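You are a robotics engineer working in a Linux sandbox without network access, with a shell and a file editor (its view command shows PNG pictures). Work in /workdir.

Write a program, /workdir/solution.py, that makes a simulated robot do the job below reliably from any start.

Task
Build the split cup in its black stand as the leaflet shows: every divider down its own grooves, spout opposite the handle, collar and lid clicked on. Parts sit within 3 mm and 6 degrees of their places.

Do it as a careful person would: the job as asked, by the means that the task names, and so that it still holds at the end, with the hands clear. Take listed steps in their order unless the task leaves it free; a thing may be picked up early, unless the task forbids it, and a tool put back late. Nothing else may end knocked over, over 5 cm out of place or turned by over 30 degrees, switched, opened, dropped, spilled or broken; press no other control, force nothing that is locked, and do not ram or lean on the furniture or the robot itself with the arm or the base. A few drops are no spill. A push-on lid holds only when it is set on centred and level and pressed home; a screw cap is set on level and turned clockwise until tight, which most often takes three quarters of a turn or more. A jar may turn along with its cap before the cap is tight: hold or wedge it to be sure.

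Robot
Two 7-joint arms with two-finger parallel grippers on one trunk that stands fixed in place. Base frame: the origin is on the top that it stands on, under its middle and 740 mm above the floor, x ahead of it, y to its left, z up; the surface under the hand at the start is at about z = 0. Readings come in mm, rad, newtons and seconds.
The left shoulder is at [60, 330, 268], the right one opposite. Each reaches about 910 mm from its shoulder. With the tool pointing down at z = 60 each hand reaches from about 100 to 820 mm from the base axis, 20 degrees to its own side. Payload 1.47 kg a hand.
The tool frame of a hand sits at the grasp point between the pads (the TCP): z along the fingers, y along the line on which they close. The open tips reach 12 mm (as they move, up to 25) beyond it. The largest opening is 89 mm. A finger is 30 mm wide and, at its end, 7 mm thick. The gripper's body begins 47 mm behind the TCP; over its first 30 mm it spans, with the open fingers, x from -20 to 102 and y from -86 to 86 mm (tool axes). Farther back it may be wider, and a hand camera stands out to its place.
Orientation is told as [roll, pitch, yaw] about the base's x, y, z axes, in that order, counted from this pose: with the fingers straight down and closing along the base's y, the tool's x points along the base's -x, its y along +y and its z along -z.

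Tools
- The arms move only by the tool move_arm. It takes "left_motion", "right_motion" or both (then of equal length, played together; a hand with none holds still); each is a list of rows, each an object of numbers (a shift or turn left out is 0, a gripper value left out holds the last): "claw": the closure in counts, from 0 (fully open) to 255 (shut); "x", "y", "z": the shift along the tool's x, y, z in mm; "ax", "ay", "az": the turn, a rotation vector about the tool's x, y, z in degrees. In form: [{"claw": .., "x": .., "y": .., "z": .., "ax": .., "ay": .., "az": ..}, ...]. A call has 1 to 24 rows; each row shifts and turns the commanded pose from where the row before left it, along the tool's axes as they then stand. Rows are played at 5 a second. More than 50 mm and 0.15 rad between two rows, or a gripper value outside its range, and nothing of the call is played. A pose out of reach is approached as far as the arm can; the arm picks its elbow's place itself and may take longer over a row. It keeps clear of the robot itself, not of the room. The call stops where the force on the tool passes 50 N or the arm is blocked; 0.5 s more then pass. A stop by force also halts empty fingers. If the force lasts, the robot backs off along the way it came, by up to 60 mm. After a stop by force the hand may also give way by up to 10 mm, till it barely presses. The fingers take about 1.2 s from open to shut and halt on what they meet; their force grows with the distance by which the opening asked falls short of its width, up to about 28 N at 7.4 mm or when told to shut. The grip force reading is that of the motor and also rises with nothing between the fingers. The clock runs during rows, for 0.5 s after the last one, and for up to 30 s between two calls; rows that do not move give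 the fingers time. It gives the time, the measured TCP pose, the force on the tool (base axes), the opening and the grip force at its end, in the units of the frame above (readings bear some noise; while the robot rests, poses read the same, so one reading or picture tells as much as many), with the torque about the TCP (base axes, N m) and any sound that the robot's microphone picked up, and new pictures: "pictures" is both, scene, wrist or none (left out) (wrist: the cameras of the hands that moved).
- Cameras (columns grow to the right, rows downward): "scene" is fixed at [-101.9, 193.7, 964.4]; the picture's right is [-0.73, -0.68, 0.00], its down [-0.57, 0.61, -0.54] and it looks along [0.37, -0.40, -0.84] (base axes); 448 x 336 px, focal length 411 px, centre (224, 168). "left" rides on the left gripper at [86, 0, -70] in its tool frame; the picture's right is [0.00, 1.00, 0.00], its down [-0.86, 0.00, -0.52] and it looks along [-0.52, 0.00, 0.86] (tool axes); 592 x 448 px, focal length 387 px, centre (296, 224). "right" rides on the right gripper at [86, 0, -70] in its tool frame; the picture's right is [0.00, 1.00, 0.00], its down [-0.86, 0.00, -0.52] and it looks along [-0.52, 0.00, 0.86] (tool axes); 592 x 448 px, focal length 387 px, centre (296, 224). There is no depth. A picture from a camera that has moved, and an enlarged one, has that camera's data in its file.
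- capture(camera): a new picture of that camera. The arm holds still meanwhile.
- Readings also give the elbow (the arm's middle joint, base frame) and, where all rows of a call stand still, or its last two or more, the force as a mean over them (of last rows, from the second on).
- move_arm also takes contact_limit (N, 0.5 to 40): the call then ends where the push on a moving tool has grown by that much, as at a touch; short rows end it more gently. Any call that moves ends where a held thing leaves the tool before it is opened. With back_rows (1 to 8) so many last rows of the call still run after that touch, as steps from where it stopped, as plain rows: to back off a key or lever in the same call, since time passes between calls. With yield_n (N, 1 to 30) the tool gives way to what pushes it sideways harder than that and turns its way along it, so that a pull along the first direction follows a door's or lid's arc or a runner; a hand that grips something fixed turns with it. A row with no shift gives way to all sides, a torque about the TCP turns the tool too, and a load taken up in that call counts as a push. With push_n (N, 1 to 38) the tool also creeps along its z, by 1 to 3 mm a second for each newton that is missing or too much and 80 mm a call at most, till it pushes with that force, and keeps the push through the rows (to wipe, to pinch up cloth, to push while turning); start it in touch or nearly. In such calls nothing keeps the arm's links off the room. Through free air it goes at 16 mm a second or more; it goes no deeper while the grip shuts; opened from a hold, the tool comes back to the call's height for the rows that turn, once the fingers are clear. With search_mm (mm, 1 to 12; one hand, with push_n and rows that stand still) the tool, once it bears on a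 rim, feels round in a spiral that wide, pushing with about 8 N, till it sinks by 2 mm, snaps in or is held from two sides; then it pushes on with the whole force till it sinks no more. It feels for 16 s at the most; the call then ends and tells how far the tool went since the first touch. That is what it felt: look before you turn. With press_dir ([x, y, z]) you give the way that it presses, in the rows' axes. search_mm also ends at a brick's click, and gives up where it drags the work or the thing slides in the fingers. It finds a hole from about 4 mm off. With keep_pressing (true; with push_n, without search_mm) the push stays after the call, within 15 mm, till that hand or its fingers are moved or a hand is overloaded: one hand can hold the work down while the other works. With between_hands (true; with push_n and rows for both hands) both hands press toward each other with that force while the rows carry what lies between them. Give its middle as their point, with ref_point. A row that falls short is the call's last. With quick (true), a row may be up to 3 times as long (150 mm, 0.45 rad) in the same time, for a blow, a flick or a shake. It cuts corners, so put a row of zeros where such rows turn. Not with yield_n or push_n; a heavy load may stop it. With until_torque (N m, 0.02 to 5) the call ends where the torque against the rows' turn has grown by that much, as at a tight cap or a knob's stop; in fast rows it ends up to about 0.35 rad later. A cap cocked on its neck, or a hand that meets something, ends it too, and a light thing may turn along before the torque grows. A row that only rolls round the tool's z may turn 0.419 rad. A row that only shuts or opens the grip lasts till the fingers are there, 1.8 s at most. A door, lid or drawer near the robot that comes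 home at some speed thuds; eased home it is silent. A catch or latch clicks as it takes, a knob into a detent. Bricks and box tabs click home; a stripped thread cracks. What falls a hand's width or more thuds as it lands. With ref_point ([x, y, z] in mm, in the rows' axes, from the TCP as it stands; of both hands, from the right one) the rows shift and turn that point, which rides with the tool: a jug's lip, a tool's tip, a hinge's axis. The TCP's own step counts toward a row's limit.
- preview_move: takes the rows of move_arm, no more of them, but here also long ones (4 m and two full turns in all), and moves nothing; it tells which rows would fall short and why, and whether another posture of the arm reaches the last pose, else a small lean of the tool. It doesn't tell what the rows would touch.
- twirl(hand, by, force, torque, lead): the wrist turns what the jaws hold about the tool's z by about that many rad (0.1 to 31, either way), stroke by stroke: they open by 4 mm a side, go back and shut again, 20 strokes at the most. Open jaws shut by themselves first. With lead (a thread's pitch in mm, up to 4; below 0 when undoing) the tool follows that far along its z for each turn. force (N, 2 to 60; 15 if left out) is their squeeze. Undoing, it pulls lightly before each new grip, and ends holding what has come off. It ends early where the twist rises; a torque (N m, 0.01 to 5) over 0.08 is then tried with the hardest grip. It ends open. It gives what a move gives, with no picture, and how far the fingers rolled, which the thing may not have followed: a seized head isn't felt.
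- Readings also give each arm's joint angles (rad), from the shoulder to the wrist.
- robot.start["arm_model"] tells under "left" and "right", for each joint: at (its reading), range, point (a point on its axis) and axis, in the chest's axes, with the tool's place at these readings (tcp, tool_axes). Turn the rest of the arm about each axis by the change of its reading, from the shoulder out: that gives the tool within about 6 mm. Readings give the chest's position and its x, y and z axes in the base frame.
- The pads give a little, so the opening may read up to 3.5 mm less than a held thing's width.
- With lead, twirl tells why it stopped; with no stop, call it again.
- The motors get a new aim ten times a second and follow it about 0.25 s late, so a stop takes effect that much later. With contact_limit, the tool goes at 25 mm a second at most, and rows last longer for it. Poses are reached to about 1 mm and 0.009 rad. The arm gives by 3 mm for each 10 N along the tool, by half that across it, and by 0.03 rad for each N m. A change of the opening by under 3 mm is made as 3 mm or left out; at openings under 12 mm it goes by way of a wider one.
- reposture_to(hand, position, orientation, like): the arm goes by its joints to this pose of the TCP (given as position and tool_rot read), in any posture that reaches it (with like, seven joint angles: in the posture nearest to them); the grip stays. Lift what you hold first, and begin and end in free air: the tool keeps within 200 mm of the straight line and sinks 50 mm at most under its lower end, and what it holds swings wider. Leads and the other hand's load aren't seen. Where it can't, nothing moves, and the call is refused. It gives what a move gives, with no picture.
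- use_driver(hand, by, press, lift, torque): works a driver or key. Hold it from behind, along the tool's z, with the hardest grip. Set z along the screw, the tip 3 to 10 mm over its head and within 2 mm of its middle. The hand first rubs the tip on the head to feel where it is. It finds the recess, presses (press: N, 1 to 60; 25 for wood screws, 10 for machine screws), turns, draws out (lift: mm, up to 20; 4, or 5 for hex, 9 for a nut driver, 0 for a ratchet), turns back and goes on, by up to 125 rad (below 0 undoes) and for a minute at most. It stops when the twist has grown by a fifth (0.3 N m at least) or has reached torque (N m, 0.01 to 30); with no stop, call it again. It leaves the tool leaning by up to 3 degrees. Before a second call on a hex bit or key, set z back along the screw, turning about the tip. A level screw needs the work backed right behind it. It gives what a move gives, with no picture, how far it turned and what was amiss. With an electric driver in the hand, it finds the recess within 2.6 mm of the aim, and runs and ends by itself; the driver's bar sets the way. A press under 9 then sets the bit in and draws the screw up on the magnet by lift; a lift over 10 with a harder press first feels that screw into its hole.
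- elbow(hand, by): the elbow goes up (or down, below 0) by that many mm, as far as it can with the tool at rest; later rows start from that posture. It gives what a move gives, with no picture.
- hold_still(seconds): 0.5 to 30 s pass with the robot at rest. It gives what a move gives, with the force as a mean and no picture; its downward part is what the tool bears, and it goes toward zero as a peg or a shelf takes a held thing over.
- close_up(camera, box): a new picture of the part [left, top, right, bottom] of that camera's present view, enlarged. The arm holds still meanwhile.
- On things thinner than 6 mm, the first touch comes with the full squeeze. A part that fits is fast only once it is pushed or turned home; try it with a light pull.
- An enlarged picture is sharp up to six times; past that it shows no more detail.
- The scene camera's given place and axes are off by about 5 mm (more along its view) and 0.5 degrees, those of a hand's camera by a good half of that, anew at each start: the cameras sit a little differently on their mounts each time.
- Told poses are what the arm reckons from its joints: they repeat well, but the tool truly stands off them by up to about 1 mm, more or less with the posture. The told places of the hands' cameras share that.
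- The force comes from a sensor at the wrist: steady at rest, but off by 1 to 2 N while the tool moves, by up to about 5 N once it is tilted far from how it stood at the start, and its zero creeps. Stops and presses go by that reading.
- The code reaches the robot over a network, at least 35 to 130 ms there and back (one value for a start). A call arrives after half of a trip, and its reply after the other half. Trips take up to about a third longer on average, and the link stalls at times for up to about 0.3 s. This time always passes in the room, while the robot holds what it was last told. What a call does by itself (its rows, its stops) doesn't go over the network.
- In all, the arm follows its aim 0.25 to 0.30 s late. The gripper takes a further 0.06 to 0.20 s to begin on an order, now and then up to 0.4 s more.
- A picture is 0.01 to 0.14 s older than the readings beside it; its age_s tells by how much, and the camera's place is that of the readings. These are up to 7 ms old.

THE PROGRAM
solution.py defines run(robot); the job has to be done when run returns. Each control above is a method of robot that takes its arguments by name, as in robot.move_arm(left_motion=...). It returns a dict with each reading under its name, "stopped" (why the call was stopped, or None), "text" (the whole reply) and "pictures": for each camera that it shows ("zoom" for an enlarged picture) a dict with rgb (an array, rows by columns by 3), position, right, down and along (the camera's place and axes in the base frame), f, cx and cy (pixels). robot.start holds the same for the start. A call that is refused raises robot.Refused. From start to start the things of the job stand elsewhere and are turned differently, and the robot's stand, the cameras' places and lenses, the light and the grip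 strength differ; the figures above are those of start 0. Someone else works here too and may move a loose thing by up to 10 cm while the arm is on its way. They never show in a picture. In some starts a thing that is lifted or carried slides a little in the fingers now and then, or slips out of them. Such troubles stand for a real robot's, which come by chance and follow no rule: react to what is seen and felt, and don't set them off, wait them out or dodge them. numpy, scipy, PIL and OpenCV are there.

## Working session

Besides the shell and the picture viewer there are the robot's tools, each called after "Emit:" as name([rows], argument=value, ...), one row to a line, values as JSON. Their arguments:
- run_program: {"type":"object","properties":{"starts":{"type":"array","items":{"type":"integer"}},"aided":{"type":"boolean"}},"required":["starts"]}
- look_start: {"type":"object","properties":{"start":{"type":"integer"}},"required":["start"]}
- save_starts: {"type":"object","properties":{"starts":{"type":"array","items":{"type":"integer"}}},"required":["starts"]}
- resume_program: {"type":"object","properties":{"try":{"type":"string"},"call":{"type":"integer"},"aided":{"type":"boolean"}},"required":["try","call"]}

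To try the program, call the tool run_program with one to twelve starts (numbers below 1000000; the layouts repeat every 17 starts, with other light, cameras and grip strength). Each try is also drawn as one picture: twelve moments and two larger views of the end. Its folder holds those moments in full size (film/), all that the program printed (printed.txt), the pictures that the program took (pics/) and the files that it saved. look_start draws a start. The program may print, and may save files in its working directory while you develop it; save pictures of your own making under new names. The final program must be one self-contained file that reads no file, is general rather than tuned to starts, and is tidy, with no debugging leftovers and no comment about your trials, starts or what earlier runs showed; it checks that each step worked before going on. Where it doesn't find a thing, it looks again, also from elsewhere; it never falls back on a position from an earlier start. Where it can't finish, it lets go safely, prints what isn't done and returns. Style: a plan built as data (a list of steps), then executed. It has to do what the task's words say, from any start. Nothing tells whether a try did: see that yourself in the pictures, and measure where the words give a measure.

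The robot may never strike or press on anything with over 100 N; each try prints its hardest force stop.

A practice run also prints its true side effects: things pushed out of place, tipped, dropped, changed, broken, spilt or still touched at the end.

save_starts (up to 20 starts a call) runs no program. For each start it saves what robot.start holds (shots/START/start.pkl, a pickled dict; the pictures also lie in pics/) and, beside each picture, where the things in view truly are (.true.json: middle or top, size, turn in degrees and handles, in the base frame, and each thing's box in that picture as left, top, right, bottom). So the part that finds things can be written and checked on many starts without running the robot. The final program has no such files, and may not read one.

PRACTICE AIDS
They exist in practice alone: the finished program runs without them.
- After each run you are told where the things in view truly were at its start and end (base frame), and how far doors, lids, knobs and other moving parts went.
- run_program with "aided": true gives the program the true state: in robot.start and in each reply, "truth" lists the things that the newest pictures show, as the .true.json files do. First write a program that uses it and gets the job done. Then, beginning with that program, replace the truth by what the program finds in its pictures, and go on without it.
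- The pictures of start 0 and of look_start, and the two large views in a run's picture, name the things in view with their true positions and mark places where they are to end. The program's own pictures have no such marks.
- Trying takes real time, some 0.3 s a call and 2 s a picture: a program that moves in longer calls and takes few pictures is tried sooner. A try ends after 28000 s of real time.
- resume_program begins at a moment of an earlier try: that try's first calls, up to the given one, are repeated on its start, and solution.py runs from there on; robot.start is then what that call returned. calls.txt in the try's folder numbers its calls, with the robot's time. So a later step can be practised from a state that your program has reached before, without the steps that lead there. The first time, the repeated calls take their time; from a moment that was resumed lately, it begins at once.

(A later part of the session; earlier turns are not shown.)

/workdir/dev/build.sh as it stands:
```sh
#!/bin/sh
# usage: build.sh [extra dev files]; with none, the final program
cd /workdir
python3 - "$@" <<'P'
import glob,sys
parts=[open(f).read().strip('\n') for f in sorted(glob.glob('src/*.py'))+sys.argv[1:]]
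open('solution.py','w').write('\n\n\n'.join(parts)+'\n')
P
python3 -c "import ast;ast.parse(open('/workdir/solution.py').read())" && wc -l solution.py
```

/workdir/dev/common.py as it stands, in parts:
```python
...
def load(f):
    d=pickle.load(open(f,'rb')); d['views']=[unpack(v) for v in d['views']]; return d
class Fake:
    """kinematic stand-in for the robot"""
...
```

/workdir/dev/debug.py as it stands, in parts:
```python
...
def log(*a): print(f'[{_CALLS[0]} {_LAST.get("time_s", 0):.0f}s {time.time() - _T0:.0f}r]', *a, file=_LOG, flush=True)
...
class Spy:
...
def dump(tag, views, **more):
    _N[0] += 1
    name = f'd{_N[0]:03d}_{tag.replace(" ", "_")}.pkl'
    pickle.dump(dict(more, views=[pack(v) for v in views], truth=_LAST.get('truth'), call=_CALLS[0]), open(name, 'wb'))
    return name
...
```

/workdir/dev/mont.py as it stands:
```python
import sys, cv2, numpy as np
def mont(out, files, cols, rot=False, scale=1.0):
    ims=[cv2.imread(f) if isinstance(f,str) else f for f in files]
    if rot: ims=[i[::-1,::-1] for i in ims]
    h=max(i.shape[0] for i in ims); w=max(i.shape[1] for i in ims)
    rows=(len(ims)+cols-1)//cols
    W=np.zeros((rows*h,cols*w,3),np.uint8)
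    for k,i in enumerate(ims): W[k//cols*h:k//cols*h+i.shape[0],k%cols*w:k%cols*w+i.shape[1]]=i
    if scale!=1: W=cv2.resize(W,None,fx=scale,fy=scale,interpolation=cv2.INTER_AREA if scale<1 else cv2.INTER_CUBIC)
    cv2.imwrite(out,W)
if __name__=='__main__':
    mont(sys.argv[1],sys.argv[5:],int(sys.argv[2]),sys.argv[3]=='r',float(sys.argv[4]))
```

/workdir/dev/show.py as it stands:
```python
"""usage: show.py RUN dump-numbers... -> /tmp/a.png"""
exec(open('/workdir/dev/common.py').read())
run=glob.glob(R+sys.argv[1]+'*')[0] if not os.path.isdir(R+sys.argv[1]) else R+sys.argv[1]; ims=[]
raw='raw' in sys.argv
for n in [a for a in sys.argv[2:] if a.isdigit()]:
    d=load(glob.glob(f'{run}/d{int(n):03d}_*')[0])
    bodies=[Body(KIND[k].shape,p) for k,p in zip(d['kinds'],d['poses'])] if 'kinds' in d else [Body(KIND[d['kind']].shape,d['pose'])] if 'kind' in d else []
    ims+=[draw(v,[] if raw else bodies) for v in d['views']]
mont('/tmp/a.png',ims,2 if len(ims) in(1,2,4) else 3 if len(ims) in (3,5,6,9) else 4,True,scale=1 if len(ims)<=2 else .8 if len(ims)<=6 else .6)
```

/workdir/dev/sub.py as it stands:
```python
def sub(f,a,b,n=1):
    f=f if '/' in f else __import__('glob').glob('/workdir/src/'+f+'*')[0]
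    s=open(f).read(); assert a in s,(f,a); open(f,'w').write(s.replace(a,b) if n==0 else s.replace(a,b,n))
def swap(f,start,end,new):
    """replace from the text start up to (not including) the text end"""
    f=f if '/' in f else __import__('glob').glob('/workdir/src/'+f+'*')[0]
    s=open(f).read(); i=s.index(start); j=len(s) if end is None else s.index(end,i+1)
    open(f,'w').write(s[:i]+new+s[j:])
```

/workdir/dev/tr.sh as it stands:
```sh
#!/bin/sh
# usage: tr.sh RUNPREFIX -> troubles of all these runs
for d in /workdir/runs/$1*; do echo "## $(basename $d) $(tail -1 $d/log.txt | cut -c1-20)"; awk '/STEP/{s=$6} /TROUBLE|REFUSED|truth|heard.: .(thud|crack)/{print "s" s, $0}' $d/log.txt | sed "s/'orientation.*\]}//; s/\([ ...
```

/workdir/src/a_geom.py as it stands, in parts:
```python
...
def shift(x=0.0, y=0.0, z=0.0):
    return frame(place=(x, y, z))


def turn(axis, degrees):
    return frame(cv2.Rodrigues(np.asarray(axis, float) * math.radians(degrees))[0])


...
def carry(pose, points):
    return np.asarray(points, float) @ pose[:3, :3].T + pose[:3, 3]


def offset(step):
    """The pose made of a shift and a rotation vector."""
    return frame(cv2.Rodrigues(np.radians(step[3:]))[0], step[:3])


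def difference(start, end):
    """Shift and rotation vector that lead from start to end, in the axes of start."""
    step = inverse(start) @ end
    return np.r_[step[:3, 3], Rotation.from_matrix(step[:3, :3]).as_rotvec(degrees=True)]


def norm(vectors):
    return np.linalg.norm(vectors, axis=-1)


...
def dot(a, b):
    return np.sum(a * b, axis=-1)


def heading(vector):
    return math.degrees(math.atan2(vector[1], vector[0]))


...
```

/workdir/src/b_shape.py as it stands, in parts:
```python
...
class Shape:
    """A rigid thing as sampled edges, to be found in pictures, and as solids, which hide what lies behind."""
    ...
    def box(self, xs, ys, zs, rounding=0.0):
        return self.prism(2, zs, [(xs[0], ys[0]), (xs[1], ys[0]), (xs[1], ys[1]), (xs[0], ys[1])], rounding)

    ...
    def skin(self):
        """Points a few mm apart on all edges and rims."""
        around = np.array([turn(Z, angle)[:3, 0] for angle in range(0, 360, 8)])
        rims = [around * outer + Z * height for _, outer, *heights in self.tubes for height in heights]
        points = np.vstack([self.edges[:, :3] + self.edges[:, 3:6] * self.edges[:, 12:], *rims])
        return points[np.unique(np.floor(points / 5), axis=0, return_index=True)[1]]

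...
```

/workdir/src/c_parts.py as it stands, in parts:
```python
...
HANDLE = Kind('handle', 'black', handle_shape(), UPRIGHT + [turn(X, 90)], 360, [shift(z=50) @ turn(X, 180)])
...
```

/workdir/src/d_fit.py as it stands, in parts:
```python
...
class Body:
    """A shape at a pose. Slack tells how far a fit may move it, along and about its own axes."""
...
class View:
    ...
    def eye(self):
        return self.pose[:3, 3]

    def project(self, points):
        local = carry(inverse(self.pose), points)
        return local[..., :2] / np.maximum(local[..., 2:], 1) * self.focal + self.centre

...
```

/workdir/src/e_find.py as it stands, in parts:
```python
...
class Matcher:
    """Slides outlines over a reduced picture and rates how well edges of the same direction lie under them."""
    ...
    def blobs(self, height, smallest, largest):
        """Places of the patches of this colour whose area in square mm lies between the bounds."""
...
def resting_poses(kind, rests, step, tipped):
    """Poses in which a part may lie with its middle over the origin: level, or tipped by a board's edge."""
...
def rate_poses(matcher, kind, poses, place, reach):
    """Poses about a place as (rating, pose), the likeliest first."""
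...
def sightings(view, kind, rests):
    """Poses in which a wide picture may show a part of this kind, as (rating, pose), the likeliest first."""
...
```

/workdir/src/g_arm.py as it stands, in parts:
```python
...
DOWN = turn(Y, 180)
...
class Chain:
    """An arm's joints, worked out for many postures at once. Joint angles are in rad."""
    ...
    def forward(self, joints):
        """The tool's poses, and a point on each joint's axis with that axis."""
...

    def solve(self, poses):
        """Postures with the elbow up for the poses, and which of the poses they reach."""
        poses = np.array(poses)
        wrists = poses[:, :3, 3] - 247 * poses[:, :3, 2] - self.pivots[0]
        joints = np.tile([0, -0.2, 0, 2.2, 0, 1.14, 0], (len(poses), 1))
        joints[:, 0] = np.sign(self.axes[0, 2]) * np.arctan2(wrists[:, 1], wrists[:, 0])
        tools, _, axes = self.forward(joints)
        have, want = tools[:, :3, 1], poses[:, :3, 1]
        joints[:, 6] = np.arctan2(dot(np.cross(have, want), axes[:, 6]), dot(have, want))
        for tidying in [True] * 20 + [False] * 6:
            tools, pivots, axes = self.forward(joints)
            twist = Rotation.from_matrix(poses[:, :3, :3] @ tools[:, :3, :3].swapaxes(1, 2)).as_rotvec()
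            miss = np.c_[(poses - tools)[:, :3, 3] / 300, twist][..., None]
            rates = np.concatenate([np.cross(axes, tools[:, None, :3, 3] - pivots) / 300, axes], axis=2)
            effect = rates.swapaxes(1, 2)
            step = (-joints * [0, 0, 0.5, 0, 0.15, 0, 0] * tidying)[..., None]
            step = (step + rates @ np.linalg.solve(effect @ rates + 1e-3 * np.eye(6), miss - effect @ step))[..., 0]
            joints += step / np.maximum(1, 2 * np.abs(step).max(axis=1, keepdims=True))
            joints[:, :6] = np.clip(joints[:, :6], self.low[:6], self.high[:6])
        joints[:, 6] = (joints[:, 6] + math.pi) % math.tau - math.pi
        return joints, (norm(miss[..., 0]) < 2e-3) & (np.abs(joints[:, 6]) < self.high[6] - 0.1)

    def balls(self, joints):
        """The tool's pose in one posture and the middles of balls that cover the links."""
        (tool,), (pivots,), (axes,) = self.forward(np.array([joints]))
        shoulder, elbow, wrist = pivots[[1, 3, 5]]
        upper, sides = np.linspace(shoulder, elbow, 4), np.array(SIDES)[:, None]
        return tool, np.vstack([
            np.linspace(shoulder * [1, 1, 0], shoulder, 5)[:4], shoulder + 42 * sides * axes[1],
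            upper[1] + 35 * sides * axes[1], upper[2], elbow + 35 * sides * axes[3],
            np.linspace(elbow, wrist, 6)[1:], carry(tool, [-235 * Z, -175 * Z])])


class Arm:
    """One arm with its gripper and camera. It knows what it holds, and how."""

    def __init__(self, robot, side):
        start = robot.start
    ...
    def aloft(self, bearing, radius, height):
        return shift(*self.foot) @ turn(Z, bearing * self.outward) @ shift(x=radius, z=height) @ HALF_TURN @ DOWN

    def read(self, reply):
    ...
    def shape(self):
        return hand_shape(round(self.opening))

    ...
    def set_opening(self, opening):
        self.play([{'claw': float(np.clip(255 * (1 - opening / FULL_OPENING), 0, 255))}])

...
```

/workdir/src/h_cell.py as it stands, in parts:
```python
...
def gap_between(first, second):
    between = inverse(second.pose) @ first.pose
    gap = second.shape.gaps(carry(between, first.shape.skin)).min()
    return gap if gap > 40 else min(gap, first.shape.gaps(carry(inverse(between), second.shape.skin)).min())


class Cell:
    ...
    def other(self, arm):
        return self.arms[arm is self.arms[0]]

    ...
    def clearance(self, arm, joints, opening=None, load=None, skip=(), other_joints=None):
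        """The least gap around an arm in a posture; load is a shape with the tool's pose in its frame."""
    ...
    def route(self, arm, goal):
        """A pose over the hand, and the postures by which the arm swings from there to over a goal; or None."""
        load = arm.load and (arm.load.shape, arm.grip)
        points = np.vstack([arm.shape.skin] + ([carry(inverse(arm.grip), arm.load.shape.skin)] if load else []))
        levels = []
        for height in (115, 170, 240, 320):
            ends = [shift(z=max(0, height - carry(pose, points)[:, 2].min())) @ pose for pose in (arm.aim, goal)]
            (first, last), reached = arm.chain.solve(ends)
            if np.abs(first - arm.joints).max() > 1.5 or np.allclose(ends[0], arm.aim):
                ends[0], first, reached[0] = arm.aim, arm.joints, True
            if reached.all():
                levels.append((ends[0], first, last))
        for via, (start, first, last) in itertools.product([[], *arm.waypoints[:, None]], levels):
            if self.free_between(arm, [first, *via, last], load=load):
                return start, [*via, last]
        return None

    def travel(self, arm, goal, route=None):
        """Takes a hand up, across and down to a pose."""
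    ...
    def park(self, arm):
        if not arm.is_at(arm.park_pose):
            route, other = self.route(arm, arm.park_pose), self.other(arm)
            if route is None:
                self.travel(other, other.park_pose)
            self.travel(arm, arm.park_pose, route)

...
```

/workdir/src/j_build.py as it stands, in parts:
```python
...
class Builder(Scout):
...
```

View /tmp/b.png

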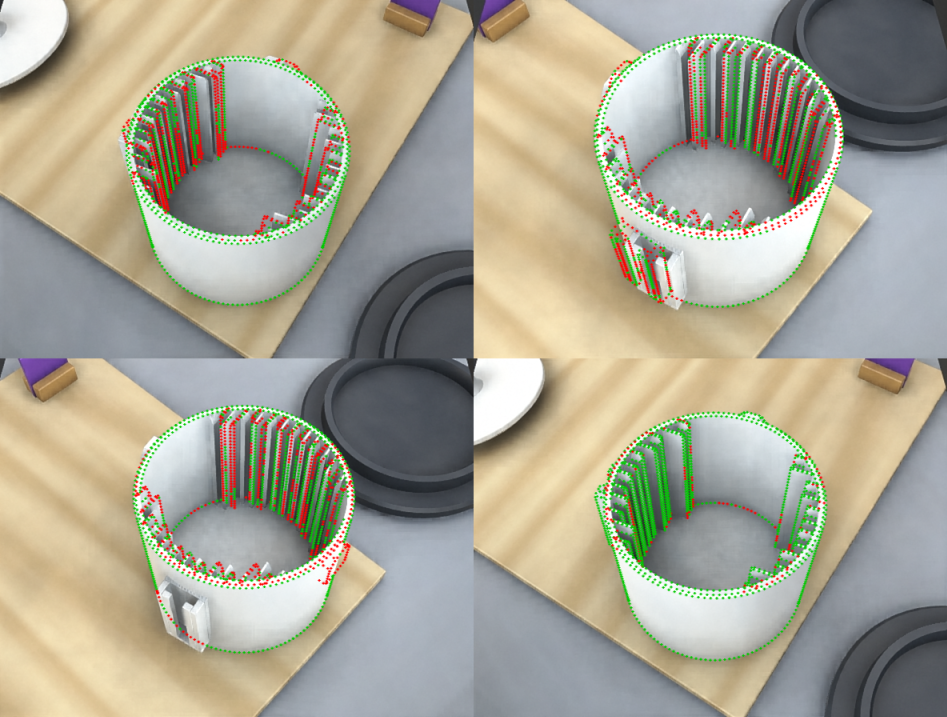

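View /tmp/a.png

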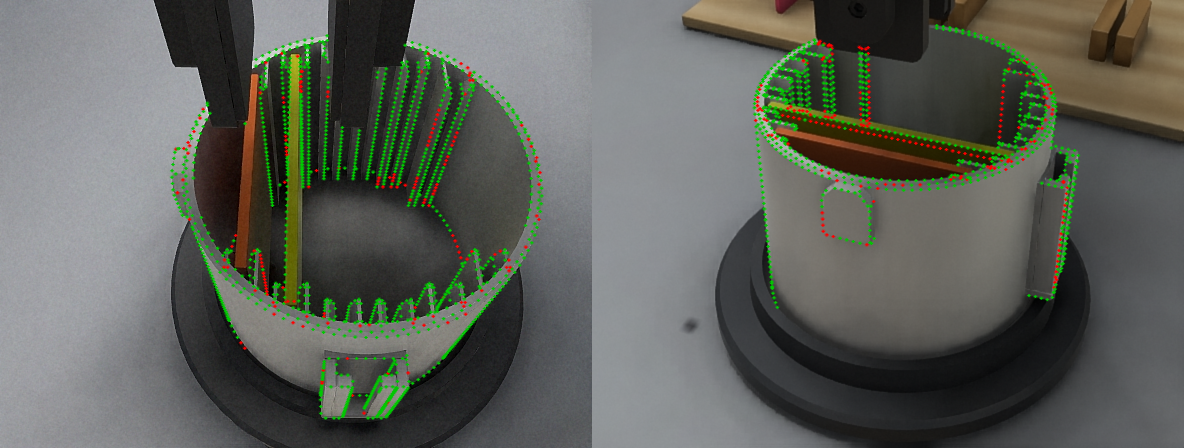

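```bash
cd /workdir
cat > /tmp/e.py <<'E'
exec(open('/workdir/dev/sub.py').read())
swap('g_',"    def solve(self","    def balls",'''    def solve(self, poses):
        """Postures for the poses, and which poses they reach. The elbow is up, or aside where that is needed."""
        poses = np.reshape(poses, (-1, 4, 4))
        joints, reached = np.zeros((len(poses), 7)), np.zeros(len(poses), bool)
        for aside in (0, 0.6, -0.6):
            if not reached.all():
                rest = ~reached
                joints[rest], reached[rest] = self.converge(poses[rest], self.guess(poses[rest], aside), 20)
        return joints, reached

    def guess(self, poses, aside):
        wrists = poses[:, :3, 3] - 247 * poses[:, :3, 2] - self.pivots[0]
        joints = np.tile([-aside, -0.2, aside, 2.2, 0, 1.14, 0], (len(poses), 1))
        joints[:, 0] += np.sign(self.axes[0, 2]) * np.arctan2(wrists[:, 1], wrists[:, 0])
        tools, _, axes = self.forward(joints)
        have, want = tools[:, :3, 1], poses[:, :3, 1]
        joints[:, 6] = np.arctan2(dot(np.cross(have, want), axes[:, 6]), dot(have, want))
        return joints

    def converge(self, poses, joints, tidy_rounds=0):
        """Works from postures toward poses; during the first rounds the elbow is also drawn upright."""
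        free = np.ones(joints.shape, bool)
        for count in range(28):
            tools, pivots, axes = self.forward(joints)
            twist = Rotation.from_matrix(poses[:, :3, :3] @ tools[:, :3, :3].swapaxes(1, 2)).as_rotvec()
            miss = np.c_[(poses - tools)[:, :3, 3] / 300, twist][..., None]
            rates = np.concatenate([np.cross(axes, tools[:, None, :3, 3] - pivots) / 300, axes], axis=2) * free[..., None]
            effect = rates.swapaxes(1, 2)
            step = (-joints * [0, 0, 0.5, 0, 0.15, 0, 0] * (4 < count < tidy_rounds))[..., None]
            step = (step + rates @ np.linalg.solve(effect @ rates + 1e-3 * np.eye(6), miss - effect @ step))[..., 0]
            joints = joints + step / np.maximum(1, 2 * np.abs(step).max(axis=1, keepdims=True))
            free[:, 3] &= (joints[:, 3] < self.high[3]) | (count < 4)
            joints[:, :6] = np.clip(joints[:, :6], self.low[:6], self.high[:6])
        joints[:, 6] = (joints[:, 6] + math.pi) % math.tau - math.pi
        return joints, (norm(miss[..., 0]) < 2e-3) & (np.abs(joints[:, 6]) < self.high[6] - 0.1)

''')
E
python3 /tmp/e.py; cat > /tmp/t.py <<'E'
exec(open('/workdir/dev/common.py').read())
s=Builder(Fake(0)); a=s.arms[1]; c=a.chain
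_,p,ax=c.forward(np.zeros((1,7))); print(p[0]-a.foot,ax[0].round(1),_[0][:3,3]-a.foot)
for z in (50,100,200):
  rs=[230,215,205,195,180,165,150,130]
  q,ok=c.solve([a.aloft(0,r,z) for r in rs])
  for r,qq,o in zip(rs,q,ok): print(z,r,o,qq,round(s.clearance(a,qq,other_joints=s.arms[0].park_joints)))
E
python3 /tmp/t.py
```

```text
[[   0.      0.    268.  ]
 [   0.      0.    268.  ]
 [  -0.     -0.02  561.08]
 [  52.51   -0.    561.07]
 [ -24.9     0.01  903.58]
 [ -24.9     0.01  903.58]
 [-100.94    0.02 1000.62]] [[ 0.  0.  1.]
 [-0.  1.  0.]
 [-0.  0.  1.]
 [-0.  1.  0.]
 [ 0.  0.  1.]
 [-0.  1. -0.]
 [ 0. -0.  1.]] [-100.92    0.06 1150.32]
50 230 True [-0.   -0.47 -0.    3.08 -0.    0.53 -0.  ] 39
50 215 True [ 0.46 -0.63 -0.7   3.1  -0.66  0.67  0.42] 39
50 205 True [ 0.65 -0.84 -0.99  3.1  -0.96  0.86  0.6 ] 39
50 195 True [ 0.79 -1.19 -1.22  3.1  -1.21  1.21  0.75] 39
50 180 False [ 0.92 -1.96 -1.5   3.1  -1.51  2.08  0.88] 25
50 165 False [ 1.03 -1.96 -1.38  3.1  -1.42  2.43  0.98] 24
50 150 False [ 1.18 -1.96 -1.24  3.1  -1.29  2.58  1.12] 9
50 130 False [ 1.45 -1.96 -1.04  3.1  -1.11  2.71  1.38] -19
100 230 True [-0.   -0.7  -0.    3.03 -0.    0.81 -0.  ] 89
100 215 True [-0.   -0.79 -0.    3.07 -0.    0.86 -0.  ] 89
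100 205 True [-0.   -0.86  0.    3.1  -0.    0.9  -0.  ] 89
100 195 True [ 0.45 -1.04 -0.61  3.1  -0.6   1.07  0.42] 65
100 180 True [ 0.71 -1.39 -0.91  3.1  -0.91  1.42  0.67] 41
100 165 True [ 0.9  -1.84 -1.07  3.1  -1.08  1.86  0.87] 21
100 150 False [ 1.04 -1.96 -1.07  3.1  -1.1   2.19  1.  ] 2
100 130 False [ 1.18 -1.96 -0.95  3.1  -0.99  2.38  1.13] -21
200 230 True [-0.   -0.89 -0.    2.81 -0.    1.21 -0.  ] 120
200 215 True [-0.   -0.96 -0.    2.85 -0.    1.26 -0.  ] 105
200 205 True [-0.   -1.02 -0.    2.87 -0.    1.29 -0.  ] 95
200 195 True [-0.   -1.07 -0.    2.89 -0.    1.33 -0.  ] 85
200 180 True [-0.   -1.16 -0.    2.91 -0.    1.38 -0.  ] 71
200 165 True [-0.   -1.24 -0.    2.94 -0.    1.45 -0.  ] 56
200 150 True [-0.   -1.33 -0.    2.96 -0.    1.52 -0.  ] 41
200 130 True [-0.   -1.45 -0.    2.98 -0.    1.61 -0.  ] 22
```

```bash
cd /workdir && cat > /tmp/e.py <<'E'
exec(open('/workdir/dev/sub.py').read())
swap('g_',"    def solve(self","    def balls",'''    def solve(self, poses):
        """Postures with the elbow up for the poses, and which of the poses they reach."""
        poses = np.reshape(poses, (-1, 4, 4))
        wrists = poses[:, :3, 3] - 247 * poses[:, :3, 2] - self.pivots[0]
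        joints = np.tile([0, -0.2, 0, 2.2, 0, 1.14, 0], (len(poses), 1))
        joints[:, 0] = np.sign(self.axes[0, 2]) * np.arctan2(wrists[:, 1], wrists[:, 0])
        tools, _, axes = self.forward(joints)
        have, want = tools[:, :3, 1], poses[:, :3, 1]
        joints[:, 6] = np.arctan2(dot(np.cross(have, want), axes[:, 6]), dot(have, want))
        return self.converge(poses, joints, 20)

    def converge(self, poses, joints, tidy_rounds=0):
        """Works from postures toward poses; during so many first rounds the elbow is drawn upright."""
        for count in range(26):
            tools, pivots, axes = self.forward(joints)
            twist = Rotation.from_matrix(poses[:, :3, :3] @ tools[:, :3, :3].swapaxes(1, 2)).as_rotvec()
            miss = np.c_[(poses - tools)[:, :3, 3] / 300, twist][..., None]
            rates = np.concatenate([np.cross(axes, tools[:, None, :3, 3] - pivots) / 300, axes], axis=2)
            effect = rates.swapaxes(1, 2)
            step = (-joints * [0, 0, 0.5, 0, 0.15, 0, 0] * (count < tidy_rounds))[..., None]
            step = (step + rates @ np.linalg.solve(effect @ rates + 1e-3 * np.eye(6), miss - effect @ step))[..., 0]
            joints = joints + step / np.maximum(1, 2 * np.abs(step).max(axis=1, keepdims=True))
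            joints[:, :6] = np.clip(joints[:, :6], self.low[:6], self.high[:6])
        joints[:, 6] = (joints[:, 6] + math.pi) % math.tau - math.pi
        return joints, (norm(miss[..., 0]) < 2e-3) & (np.abs(joints[:, 6]) < self.high[6] - 0.1)

''')
swap('h_',"            (first, last), reached = arm.chain.solve(ends)","        for via,","""            (first,), risen = arm.chain.converge(ends[0][None], arm.joints[None])
            (last,), reached = arm.chain.solve(ends[1])
            if risen[0] and reached[0]:
                levels.append((ends[0], first, last))
""")
E
python3 /tmp/e.py; cat > dev/e7.py <<'E'
import re
def run(robot):
    s=Builder(Spy(robot)); L,Rt=s.arms; out=[]
    s.park(L); s.park(Rt)
    def probe(arm,goal,tag):
        way=difference(arm.aim,goal); n=24
        poses=[arm.aim@offset(way*k/n) for k in range(n+1)]
        rows=[dict(zip(('x','y','z','ax','ay','az'),difference(a,b).tolist())) for a,b in zip(poses,poses[1:])]
        r=robot.preview_move(**{arm.side+'_motion':rows})
        t=r.get(arm.side+' hand would fall short')
        out.append(dict(tag=tag,side=arm.side,poses=poses,text=t,joints=[a.joints for a in s.arms],tools=[a.pose for a in s.arms],openings=[a.opening for a in s.arms]))
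        pickle.dump(out,open('probe.pkl','wb'))
    s.room=Body(Shape(5000).box((-2000,2000),(-2000,2000),(-500,90)),np.eye(4))
    for arm in s.arms:
        o=s.other(arm)
        arm.set_opening(30)
        for tgt,tag in ((o,'othercol'),(arm,'owncol')):
          for b in (0,-40):
            for z in (130,260):
              for yaw in range(0,360,60):
                p=tgt.aloft(b,300,z)@turn(Z,yaw)
                try:
                    if not arm.chain.solve(p)[1][0]: continue
                    s.travel(arm,p); probe(arm,tgt.aloft(b,60,z)@turn(Z,yaw),tag)
                except (Trouble,robot.Refused) as e: log('skip',e)
        s.park(arm)
    C=shift(330,0,330)
    for tilt in (45,80):
      for wl,rl in ((75,0),(75,90),(3,90),(3,180)):
        try:
            s.park(Rt); s.travel(L,C@turn(X,-tilt)@turn(Z,rl)@DOWN); L.set_opening(wl)
        except (Trouble,robot.Refused) as e: log('skipL',e); continue
        for rr in (0,90,180,270):
            g=C@turn(X,tilt)@turn(Z,rr)@DOWN
            try: s.travel(Rt,g@shift(z=-130)); probe(Rt,g@shift(z=14),'hand')
            except (Trouble,robot.Refused) as e: log('skipR',e)
E
dev/build.sh dev/debug.py dev/e7.py
```

```text
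1492 solution.py
```

Emit:
run_program(starts=[3], aided=true)

```text
start 3: the program ran to its end; ended at 337 s after 230 calls; force stops 0; side effects: none; picture: runs/016_start3/film.png
truly, at the start (base frame, mm): cup stand middle [383.0, -167.0, 11.0], turned -72.0 degrees; split cup middle [154.0, -120.0, 40.0], turned 121.0 degrees; cup divider middle [435.0, 270.0, 47.0], turned -87.0 degrees; cup divider middle [262.0, 133.0, 47.0], turned -87.0 degrees; cup divider middle [255.0, 260.0, 47.0], turned -87.0 degrees; cup divider middle [442.0, 142.0, 47.0], turned -87.0 degrees; cup divider middle [352.0, 137.0, 47.0], turned -87.0 degrees; cup divider middle [345.0, 265.0, 47.0], turned -87.0 degrees; cup handle middle [457.0, -461.0, 34.0], turned -136.0 degrees; spout comb middle [245.0, -370.0, 26.0], turned 0.0 degrees; spout collar middle [222.0, -571.0, 20.0], turned 81.0 degrees; cup lid middle [430.0, -600.0, 23.0], turned -132.0 degrees; parts board middle [347.0, 201.0, 14.0], turned -87.0 degrees; parts board middle [355.0, -460.0, 11.0], turned -90.0 degrees; split cup leaflet middle [629.0, -121.0, 133.0], turned -90.0 degrees
truly, at the end (base frame, mm): cup stand middle [383.0, -167.0, 11.0], turned -72.0 degrees; split cup middle [154.0, -120.0, 40.0], turned 121.0 degrees; cup divider middle [435.0, 270.0, 47.0], turned -87.0 degrees; cup divider middle [262.0, 133.0, 47.0], turned -87.0 degrees; cup divider middle [255.0, 260.0, 47.0], turned -87.0 degrees; cup divider middle [442.0, 142.0, 47.0], turned -87.0 degrees; cup divider middle [352.0, 137.0, 47.0], turned -87.0 degrees; cup divider middle [345.0, 265.0, 47.0], turned -87.0 degrees; spout comb middle [245.0, -370.0, 26.0], turned 0.0 degrees; spout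 collar middle [222.0, -571.0, 20.0], turned 81.0 degrees; cup lid middle [430.0, -600.0, 23.0], turned -132.0 degrees; split cup leaflet middle [629.0, -121.0, 133.0], turned -90.0 degrees
```

```bash
cd /workdir && grep -c skip runs/016_start3/log.txt; grep "skip[LR]" runs/016_start3/log.txt | cut -c1-100; cat > /tmp/t.py <<'E'
exec(open('/workdir/dev/common.py').read())
import re
s=Builder(Fake(3))
out=pickle.load(open(R+'016_start3/probe.pkl','rb'))
print(out[0]['text'][:300])
for o in out:
    for a,q,t,w in zip(s.arms,o['joints'],o['tools'],o['openings']): a.joints,a.pose,a.opening=q,t,w
    a=s.arms[o['side']=='right']; b=s.other(a)
    m=o['text'] and re.search(r'row (\d+): ([^;]*); short by ([\d.]+)',o['text'])
    k=int(m.group(1)) if m else 24
    step=norm((o['poses'][1]-o['poses'][0])[:3,3])
    p=o['poses'][k-1]@offset(difference(o['poses'][k-1],o['poses'][k])*max(0,1-float(m.group(3))/step)) if m else o['poses'][k]
    q=a.chain.converge(p[None],a.joints[None])[0][0]
    tool,balls=a.chain.balls(q); ob=b.chain.balls(b.joints)[1]; rad=Chain.LINK_RADII
    G=norm(balls[9:,None]-ob)-rad[9:,None]-rad; i,j=np.unravel_index(G.argmin(),G.shape)
    tb,tr=(balls[:9],rad[:9]) if o['tag']=='owncol' else (ob,rad)
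    H=cdist(carry(tool,a.shape.skin),tb)-tr; hi,hj=np.unravel_index(H.argmin(),H.shape)
    print(o['tag'][:3],o['side'][0],k,m and m.group(2)[-12:],p[:3,3].round(0),round(heading(p[:3,0])),'L',round(G.min()),i+9,j,'H',round(H.min()),a.shape.skin[hi].round(0),hj,*(('hh',round(gap_between(Body(a.shape,p),b)),b.opening,round(heading(b.pose[:3,0]))) if o['tag']=='hand' else ()))
E
python3 /tmp/t.py | sed 's/\. / /g; s/\.\]/]/g; s/  */ /g'
```

```text
10
[157 326s 182r] skipR the right arm finds no free way
[157 326s 182r] skipR the right arm finds no free way
[157 326s 182r] skipR the right arm finds no free way
[159 331s 185r] skipL the right arm finds no free way
[160 332s 185r] skipL the right arm finds no free way
[161 333s 186r] skipL the right arm finds no free way
[162 334s 186r] skipL the right arm finds no free way
[163 335s 187r] skipL the right arm finds no free way
[164 336s 188r] skipL the right arm finds no free way
[165 337s 188r] skipL the right arm finds no free way
row 12, 13, 14, 15, 16, 17, 18, 19, 20, 21, 22, 23, 24 (row 12: the arm would meet the other arm; short by 7.0 mm and 0.0 rad; no clear posture reaches the last pose from here)
oth l 12 he other arm [ 204 -210 130] 40 L 28 16 7 H 35 [ -38 11 -150] 5
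oth l 12 he other arm [ 205 -208 130] -20 L 30 16 7 H 12 [ -38 52 -139] 5
oth l 13 he other arm [ 197 -216 130] -80 L 19 16 7 H -1 [ 38 52 -139] 5
oth l 10 he other arm [ 221 -195 130] -140 L 51 16 7 H 2 [107 -24 -96] 5
oth l 13 he other arm [ 198 -214 130] 160 L 21 16 7 H 4 [ 38 -52 -139] 5
oth l 13 he other arm [ 197 -216 130] 100 L 19 16 7 H -1 [ -38 -52 -139] 5
oth l 12 he other arm [ 206 -208 260] 40 L 49 16 10 H 43 [ -38 4 -100] 7
oth l 11 he other arm [ 214 -201 260] -20 L 58 16 10 H 27 [ -38 52 -111] 7
oth l 12 he other arm [ 206 -208 260] -80 L 49 16 10 H 16 [ 38 52 -111] 7
oth l 7 he other arm [ 244 -176 260] -140 L 95 16 10 H 17 [118 -7 -80] 7
oth l 11 he other arm [ 214 -201 260] 160 L 58 16 10 H 27 [ 38 -52 -111] 7
oth l 12 he other arm [ 202 -211 260] 100 L 44 16 10 H 12 [ -38 -52 -111] 7
own l 18 robot's body [190 330 130] 0 L 509 15 7 H 21 [ -38 -41 -100] 5
own l 18 robot's body [184 330 130] -60 L 510 15 7 H -4 [ -38 52 -104] 5
own l 18 robot's body [186 330 130] -120 L 511 15 7 H -8 [ 103 24 -102] 4
own l 18 robot's body [186 330 130] 120 L 506 15 7 H -8 [ 103 -24 -102] 5
own l 18 robot's body [184 330 130] 60 L 509 15 7 H -3 [ -38 -52 -104] 4
own l 22 robot's body [147 330 260] 0 L 505 15 10 H -4 [-17 -36 -21] 5
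own l 20 robot's body [169 330 260] -60 L 506 15 10 H -6 [-14 60 -47] 4
own l 19 robot's body [179 330 260] -120 L 506 15 10 H -5 [ 95 24 -47] 4
own l 20 robot's body [170 330 260] 120 L 503 15 10 H -11 [ 95 -24 -47] 5
own l 19 robot's body [179 330 260] 60 L 506 15 10 H 1 [-14 -60 -47] 5
own l 18 robot's body [159 247 130] -40 L 446 16 7 H 20 [ -38 -41 -100] 5
own l 18 robot's body [155 250 130] -100 L 450 17 7 H -4 [ -38 52 -104] 5
own l 18 robot's body [157 249 130] -160 L 448 17 7 H -8 [ 103 24 -102] 4
own l 18 robot's body [156 250 130] 80 L 446 17 7 H -8 [ 103 -24 -102] 5
own l 18 robot's body [155 250 130] 20 L 450 17 7 H -3 [ -38 -52 -104] 4
own l 22 robot's body [127 274 260] -40 L 462 16 10 H -4 [-17 36 -21] 4
own l 20 robot's body [144 260 260] -100 L 450 16 10 H -7 [-14 60 -47] 4
own l 19 robot's body [151 254 260] -160 L 444 16 10 H -5 [ 95 24 -47] 4
own l 20 robot's body [144 259 260] 80 L 449 16 10 H -10 [ 95 -24 -47] 5
own l 19 robot's body [150 254 260] 20 L 445 16 10 H 1 [-14 -60 -47] 5
oth r 12 he other arm [203 210 130] -40 L 28 16 6 H 35 [ -38 -11 -150] 4
oth r 13 he other arm [197 215 130] -100 L 20 16 6 H 0 [ -38 52 -139] 4
oth r 13 he other arm [198 214 130] -160 L 21 16 6 H 3 [ 38 52 -139] 4
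oth r 10 he other arm [221 195 130] 140 L 51 16 6 H 2 [107 24 -96] 4
oth r 13 he other arm [197 215 130] 80 L 20 16 6 H 0 [ 38 -52 -139] 4
oth r 12 he other arm [206 208 130] 20 L 31 16 6 H 13 [ -38 -52 -139] 4
oth r 12 he other arm [206 208 260] -40 L 49 16 9 H 43 [ -38 -4 -100] 6
oth r 12 he other arm [202 211 260] -100 L 45 16 9 H 12 [ -38 52 -111] 6
oth r 11 he other arm [213 201 260] -160 L 59 16 9 H 27 [ 38 52 -111] 6
oth r 7 he other arm [244 176 260] 140 L 96 16 9 H 17 [118 7 -80] 6
oth r 12 he other arm [206 208 260] 80 L 49 16 9 H 17 [ 38 -52 -111] 6
oth r 11 he other arm [213 201 260] 20 L 59 16 9 H 27 [ -38 -52 -111] 6
own r 18 robot's body [ 189 -330 130] 0 L 509 15 6 H 20 [ -38 41 -100] 4
own r 18 robot's body [ 184 -330 130] -60 L 508 15 6 H -4 [ -38 52 -104] 5
own r 18 robot's body [ 185 -330 130] -120 L 506 15 6 H -9 [ 103 24 -102] 4
own r 18 robot's body [ 186 -330 130] 120 L 511 15 6 H -8 [ 103 -24 -102] 5
own r 18 robot's body [ 184 -330 130] 60 L 510 15 6 H -4 [ -38 -52 -104] 4
own r 22 robot's body [ 147 -330 260] 0 L 506 15 9 H -4 [-17 36 -21] 4
own r 19 robot's body [ 178 -330 260] -60 L 505 15 9 H 1 [-14 60 -47] 4
own r 20 robot's body [ 170 -330 260] -120 L 504 15 9 H -11 [ 95 24 -47] 4
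own r 19 robot's body [ 179 -330 260] 120 L 507 15 9 H -5 [ 95 -24 -47] 5
own r 20 robot's body [ 168 -330 260] 60 L 507 15 9 H -7 [-14 -60 -47] 5
own r 18 robot's body [ 159 -247 130] 40 L 446 16 6 H 20 [ -38 -41 -100] 5
own r 18 robot's body [ 155 -250 130] -20 L 449 17 6 H -4 [ -38 52 -104] 5
own r 18 robot's body [ 157 -249 130] -80 L 446 17 6 H -8 [ 103 24 -102] 4
own r 18 robot's body [ 157 -249 130] 160 L 449 17 6 H -8 [ 103 -24 -102] 5
own r 18 robot's body [ 155 -250 130] 100 L 450 17 6 H -3 [ -38 -52 -104] 4
own r 22 robot's body [ 127 -274 260] 40 L 463 16 9 H -4 [-17 -36 -21] 5
own r 19 robot's body [ 151 -254 260] -20 L 445 16 9 H 1 [-14 60 -47] 4
own r 20 robot's body [ 145 -259 260] -80 L 450 16 9 H -10 [ 95 24 -47] 4
own r 19 robot's body [ 151 -253 260] 160 L 445 16 9 H -5 [ 95 -24 -47] 5
own r 20 robot's body [ 144 -260 260] 100 L 450 16 9 H -7 [-14 -60 -47] 5
han r 24 None [330 10 320] -180 L 147 17 17 H 75 [ 0 60 -47] 17 hh -23 75.2 180
```

```bash
cd /workdir && cat > dev/pairs.py <<'E'
"""usage: pairs.py RUNPREFIX -> unusual fits and numbers of probes"""
import sys,re,glob,numpy as np
np.set_printoptions(precision=1,suppress=True)
for f in sorted(glob.glob(f'/workdir/runs/{sys.argv[1]}*/log.txt')):
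    step=-1; probes={}; pushes={}; out=[]
    for l in open(f):
        if 'STEP' in l: step=int(l.split()[5])
        if "'pace': 1.5" in l: probes[step]=probes.get(step,0)+1
        if ' push ' in l: pushes[step]=re.search(r"push_n': (\d+)",l).group(1)
        v=[np.array(x.split(),float) for x in re.findall(r'\[([-\d. ]+)\]',l)]
        if '] pair' in l and (np.abs(v[0]).max()>2.5 or np.abs(v[2]).max()>2.5 or min(v[1].min(),v[3].min())<.6): out.append(f'   s{step} {l.split()[4][:16]} {v[0]} {(v[1]*100).round()} {v[2]} {(v[3]*100).round()}')
        if '] sight' in l and (np.abs(v[0]).max()>3.5 or v[1].min()<.72): out.append(f'   s{step} {l.split()[-1][:18]} {v[0]} {(v[1]*100).round()}')
    print(f.split('/')[-2],'probes',{k:v for k,v in probes.items() if v>1},'push',pushes); print('\n'.join(out)) if out else 0
E
python3 dev/pairs.py 015
```

```text
015_start0 probes {} push {}
015_start1 probes {} push {8: '15', 10: '30'}
   s0 d016_pair_cup.pk [ 0.3 -0.3 -0.5 -0.5  0.  -0.4] [89. 84.] [ 0.7 -0.4  0.3  0.1 -0.1 -3.3] [74. 53.]
   s0 d017_pair_cup.pk [ 0.7 -0.1  0.6 -0.1 -0.1  0.1] [85. 75.] [-0.1  0.1  0.3  0.1 -0.1 -1.7] [72. 50.]
   s5 d036_pair_yellow [ 0.2  0.1 -3.   0.1  0.6  0. ] [91. 73.] [-0.4  0.1  0.   0.1  0.1 -0. ] [76. 83.]
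015_start3 probes {} push {}
015_start4 probes {} push {8: '22', 10: '22'}
   s0 d028_pair_cup.pk [ 0.1 -0.4 -0.3 -0.5 -0.  -0.2] [92. 89.] [ 0.1  0.4  0.5  0.1 -0.1 -2.4] [73. 58.]
   s0 d029_pair_cup.pk [ 0.9 -0.2  0.1 -0.1 -0.1 -0.2] [90. 88.] [ 0.  -0.1 -0.2  0.  -0.1 -0.4] [68. 58.]
   s2 d034_sight_yellow_ [ 3.2  0.9 -4.2 -0.5  0.7  0.3] [92.]
   s3 d038_sight_pink_di [ 3.1  1.4 -4.4 -0.3  0.7  0.2] [92.]
   s3 d040_pair_pink_d [-3.1 -0.5  4.7 -0.2 -0.2 -0.5] [94. 90.] [-0.2 -0.1 -0.2  0.  -0.  -0.1] [86. 89.]
   s10 d073_sight_lid.pkl [-0.1  2.3 -2.1  0.1  0.1  4. ] [89.]
015_start5 probes {7: 3} push {8: '15'}
   s0 d019_sight_cup.pkl [ 0.2  0.5 -0.1  0.1 -0.  -1.3] [58.]
   s0 d030_pair_cup.pk [ 0.6 -0.1 -0.2 -0.  -0.  -0.1] [90. 85.] [-0.1  0.2 -0.2  0.   0.1 -0.2] [71. 59.]
015_start6 probes {} push {8: '22', 10: '30'}
   s0 d016_pair_cup.pk [-0.1 -0.3 -0.5 -0.5  0.   0.4] [92. 85.] [ 0.8 -0.9  0.3  0.2 -0.2  0.9] [76. 58.]
   s0 d017_pair_cup.pk [ 0.3  0.3  0.4 -0.2 -0.  -0.1] [88. 85.] [-0.5  0.2  0.1 -0.  -0.1 -0.2] [71. 52.]
015_start7 probes {} push {}
   s0 d017_pair_cup.pk [ 0.5 -0.   0.1  0.1  0.1 -0.2] [89. 84.] [-0.2  0.3 -0.1  0.1 -0.1  0.2] [87. 56.]
   s3 d028_pair_pink_d [ 0.9 -0.2 -2.6  0.  -0.2  0.2] [96. 95.] [-0.1  0.1 -0.  -0.1 -0.   0. ] [86. 86.]
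   s4 d032_pair_pink_d [ 0.9 -0.3 -3.3 -0.1 -0.1  0.3] [100.  95.] [ 0.7 -0.4  0.1  0.  -0.2  0. ] [85. 84.]
   s5 d034_sight_yellow_ [ 5.  -2.3  6.5  0.6  0.7  0.3] [94.]
015_start8 probes {2: 4} push {}
```

```bash
cd /workdir && cat > /tmp/t.py <<'E'
exec(open('/workdir/dev/common.py').read())
d=load(R+'015_start5/d001_wide.pkl')
for v in d['views']:
    print([(round(float(r),2),*carry(p,HANDLE.middle).round().astype(int).tolist()) for r,p in sightings(v,HANDLE,HANDLE.rests)[:4]], v.project([558,-512,25]).round())
E
python3 /tmp/t.py; python3 dev/show.py 015_start5 1; sed -n '/STEP 7/,/GRASP/p' runs/015_start5/log.txt | grep "recog\|GRASP" | cut -c1-200
```

```text
[(0.13, 432, 735, 30), (0.08, 453, 704, 30)] [1073.  314.]
[(0.28, 633, -55, 12), (0.25, 467, 227, 30), (0.25, 568, -56, 12), (0.21, 385, 224, 30)] [934.  73.]
[(0.32, 231, 171, 12), (0.31, 355, -320, 12), (0.27, 338, -350, 12), (0.16, 352, 157, 30)] [ 656. -181.]
[(0.45, 388, -330, 12), (0.4, 218, -624, 30), (0.35, 578, -364, 12), (0.34, 557, -251, 12)] [176.  34.]
[(0.46, 544, -253, 30), (0.44, 417, -405, 30), (0.42, 623, -238, 30), (0.41, 538, -109, 12)] [433.  83.]
[(0.37, 542, -261, 30), (0.37, 546, -125, 30), (0.36, 641, -294, 30), (0.33, 558, -398, 12)] [661. 146.]
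[325 522s 575r] recognise handle [ 526. -107.   30.] -> [ 538.5 -124.8    9.1] yaw -69.7 z[ 0.03 -0.05  1.  ] score 0.15 -72 d055_rec_handle.pkl
[327 524s 576r] recognise handle [ 534. -137.   30.] -> [ 539.2 -129.2    8.3] yaw -72.6 z[ 0.   -0.01  1.  ] score 0.12 -78 d056_rec_handle.pkl
[329 526s 579r] recognise handle [ 542. -263.   29.] -> [ 549.2 -263.2   48.4] yaw 98.3 z[-0.11  0.01 -0.99] score 0.53 -6 d057_rec_handle.pkl
[331 528s 581r] recognise handle [ 373. -313.   30.] -> [ 365.7 -290.4   47.7] yaw -178.8 z[ 0.01 -0.05 -1.  ] score 0.32 -10 d058_rec_handle.pkl
[333 532s 584r] recognise handle [ 332. -626.   30.] -> [ 344.8 -640.5   10.3] yaw 142.3 z[0.02 0.07 1.  ] score 0.26 -67 d059_rec_handle.pkl
[337 539s 589r] recognise handle [211. 157.  30.] -> [243.8 163.2   1. ] yaw 89.8 z[-0.08 -0.02  1.  ] score 0.1 -70 d060_rec_handle.pkl
[363 579s 618r] recognise handle [ 559. -508.   30.] -> [ 558.5 -511.5   -0.6] yaw -132.6 z[-0. -0.  1.] score 0.95 125 d061_rec_handle.pkl
[363 579s 618r] GRASP handle right builds True cost 0 [ 554.4 -515.9   53.8] yaw -132.6 z[ 0.  0. -1.]
```

View /tmp/a.png

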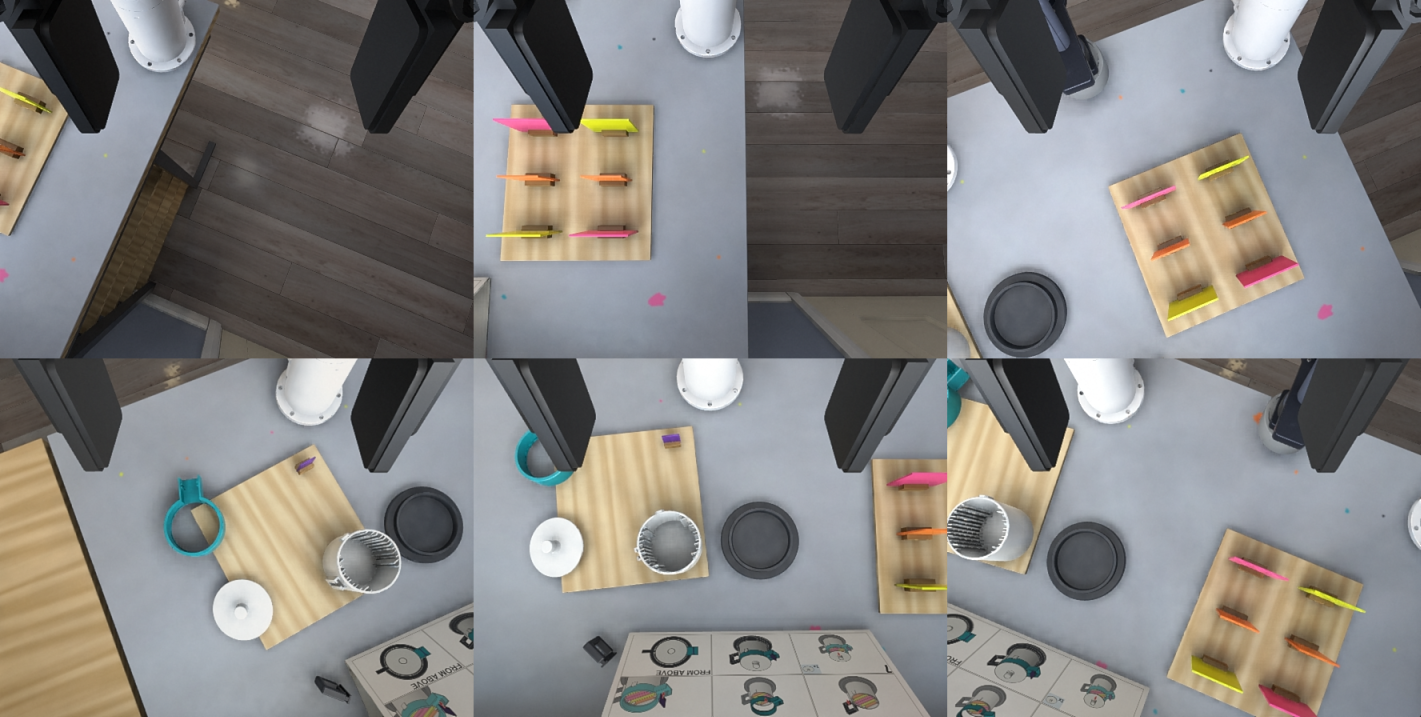

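```bash
cd /workdir && cat > /tmp/t.py <<'E'
exec(open('/workdir/dev/common.py').read())
d=load(R+'015_start5/d001_wide.pkl')
for v in d['views'][3:5]:
    m=Matcher(v,'black'); k=HANDLE
    for lo,hi in ((.04,4),(.04,40)):
        b=m.blobs(25,lo*k.radius**2,hi*k.radius**2); print(len(b),[i for i,p in enumerate(b) if norm(p-[558,-512,25])<30])
    print([(round(float(r),2),carry(p,k.middle).round()) for r,p in rate_poses(m,k,resting_poses(k,k.rests,8,False),np.array([558,-512,25.]),17)[:2]], k.radius)
E
python3 /tmp/t.py; grep -h "leaflet" runs/015_start*/log.txt | cut -c1-100; for s in 0 1 4 5 6 7 8; do grep -h "recognise" runs/015_start$s/log.txt | awk '{printf "%s:%s ", substr($5,1,3), $(NF-2)}'; echo; done
```

```text
14 []
17 [2]
[(0.63, array([ 558., -512.,   30.])), (0.6, array([ 556., -513.,   30.]))] 33.011950719491395
13 []
17 []
[(0.71, array([ 558., -509.,   30.])), (0.66, array([ 558., -509.,   30.]))] 33.011950719491395
[18 22s 28r] leaflet [ 519.4 -213.6    0. ] yaw -2.0 z[0. 0. 1.] d001_wide.pkl
[18 24s 38r] leaflet [ 523.1 -203.9    0. ] yaw 0.0 z[0. 0. 1.] d001_wide.pkl
[18 26s 41r] leaflet [ 522.3 -178.3    0. ] yaw -2.0 z[0. 0. 1.] d001_wide.pkl
[19 26s 33r] leaflet [ 530.4 -259.8    0. ] yaw 0.0 z[0. 0. 1.] d001_wide.pkl
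[18 25s 37r] leaflet [ 527.8 -256.8    0. ] yaw 2.0 z[0. 0. 1.] d001_wide.pkl
[18 25s 40r] leaflet [514.1 202.2   0. ] yaw 0.0 z[0. 0. 1.] d001_wide.pkl
[18 26s 32r] leaflet [ 522. -175.    0.] yaw 4.0 z[0. 0. 1.] d001_wide.pkl
sta:0.88 cup:0.91 pin:0.97 pin:0.96 yel:1.0 yel:0.95 ora:0.98 ora:0.99 col:0.89 lid:0.92 com:1.0 han:0.94 
sta:0.83 cup:0.87 pin:0.98 pin:0.99 yel:0.99 yel:0.91 ora:0.99 ora:0.98 col:0.89 lid:0.93 com:0.97 han:0.94 
sta:0.84 cup:0.57 cup:0.17 cup:0.15 cup:0.13 cup:0.11 cup:0.09 pin:0.95 pin:0.93 yel:0.93 yel:0.98 ora:0.99 ora:0.99 col:0.84 lid:0.91 com:1.0 han:0.95 cup:0.56 cup:0.11 cup:0.11 cup:0.23 cup:0.09 cup:0.08 cup:0.89 ora:0.99 
sta:0.83 cup:0.63 pin:0.99 pin:0.98 yel:1.0 yel:0.99 ora:1.0 ora:1.0 col:0.89 lid:0.89 com:1.0 han:0.36 han:0.17 han:0.25 han:0.06 han:0.29 han:0.12 cup:0.59 cup:0.14 cup:0.13 cup:0.13 cup:0.22 cup:0.08 cup:0.89 han:0.15 han:0.12 han:0.53 han:0.32 han:0.26 han:0.1 han:0.95 
sta:0.86 cup:0.89 pin:0.99 pin:1.0 yel:0.95 yel:0.96 ora:1.0 ora:1.0 col:0.9 lid:0.86 com:0.95 han:0.93 
sta:0.86 cup:0.82 pin:0.91 pin:0.93 yel:0.96 yel:0.9 ora:1.0 ora:0.99 col:0.86 lid:0.93 com:1.0 han:0.97 
sta:0.88 cup:0.9 pin:1.0 pin:1.0 yel:0.99 yel:0.92 ora:1.0 ora:1.0 col:0.89 lid:0.93 com:0.95 han:0.94 yel:0.91 
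```

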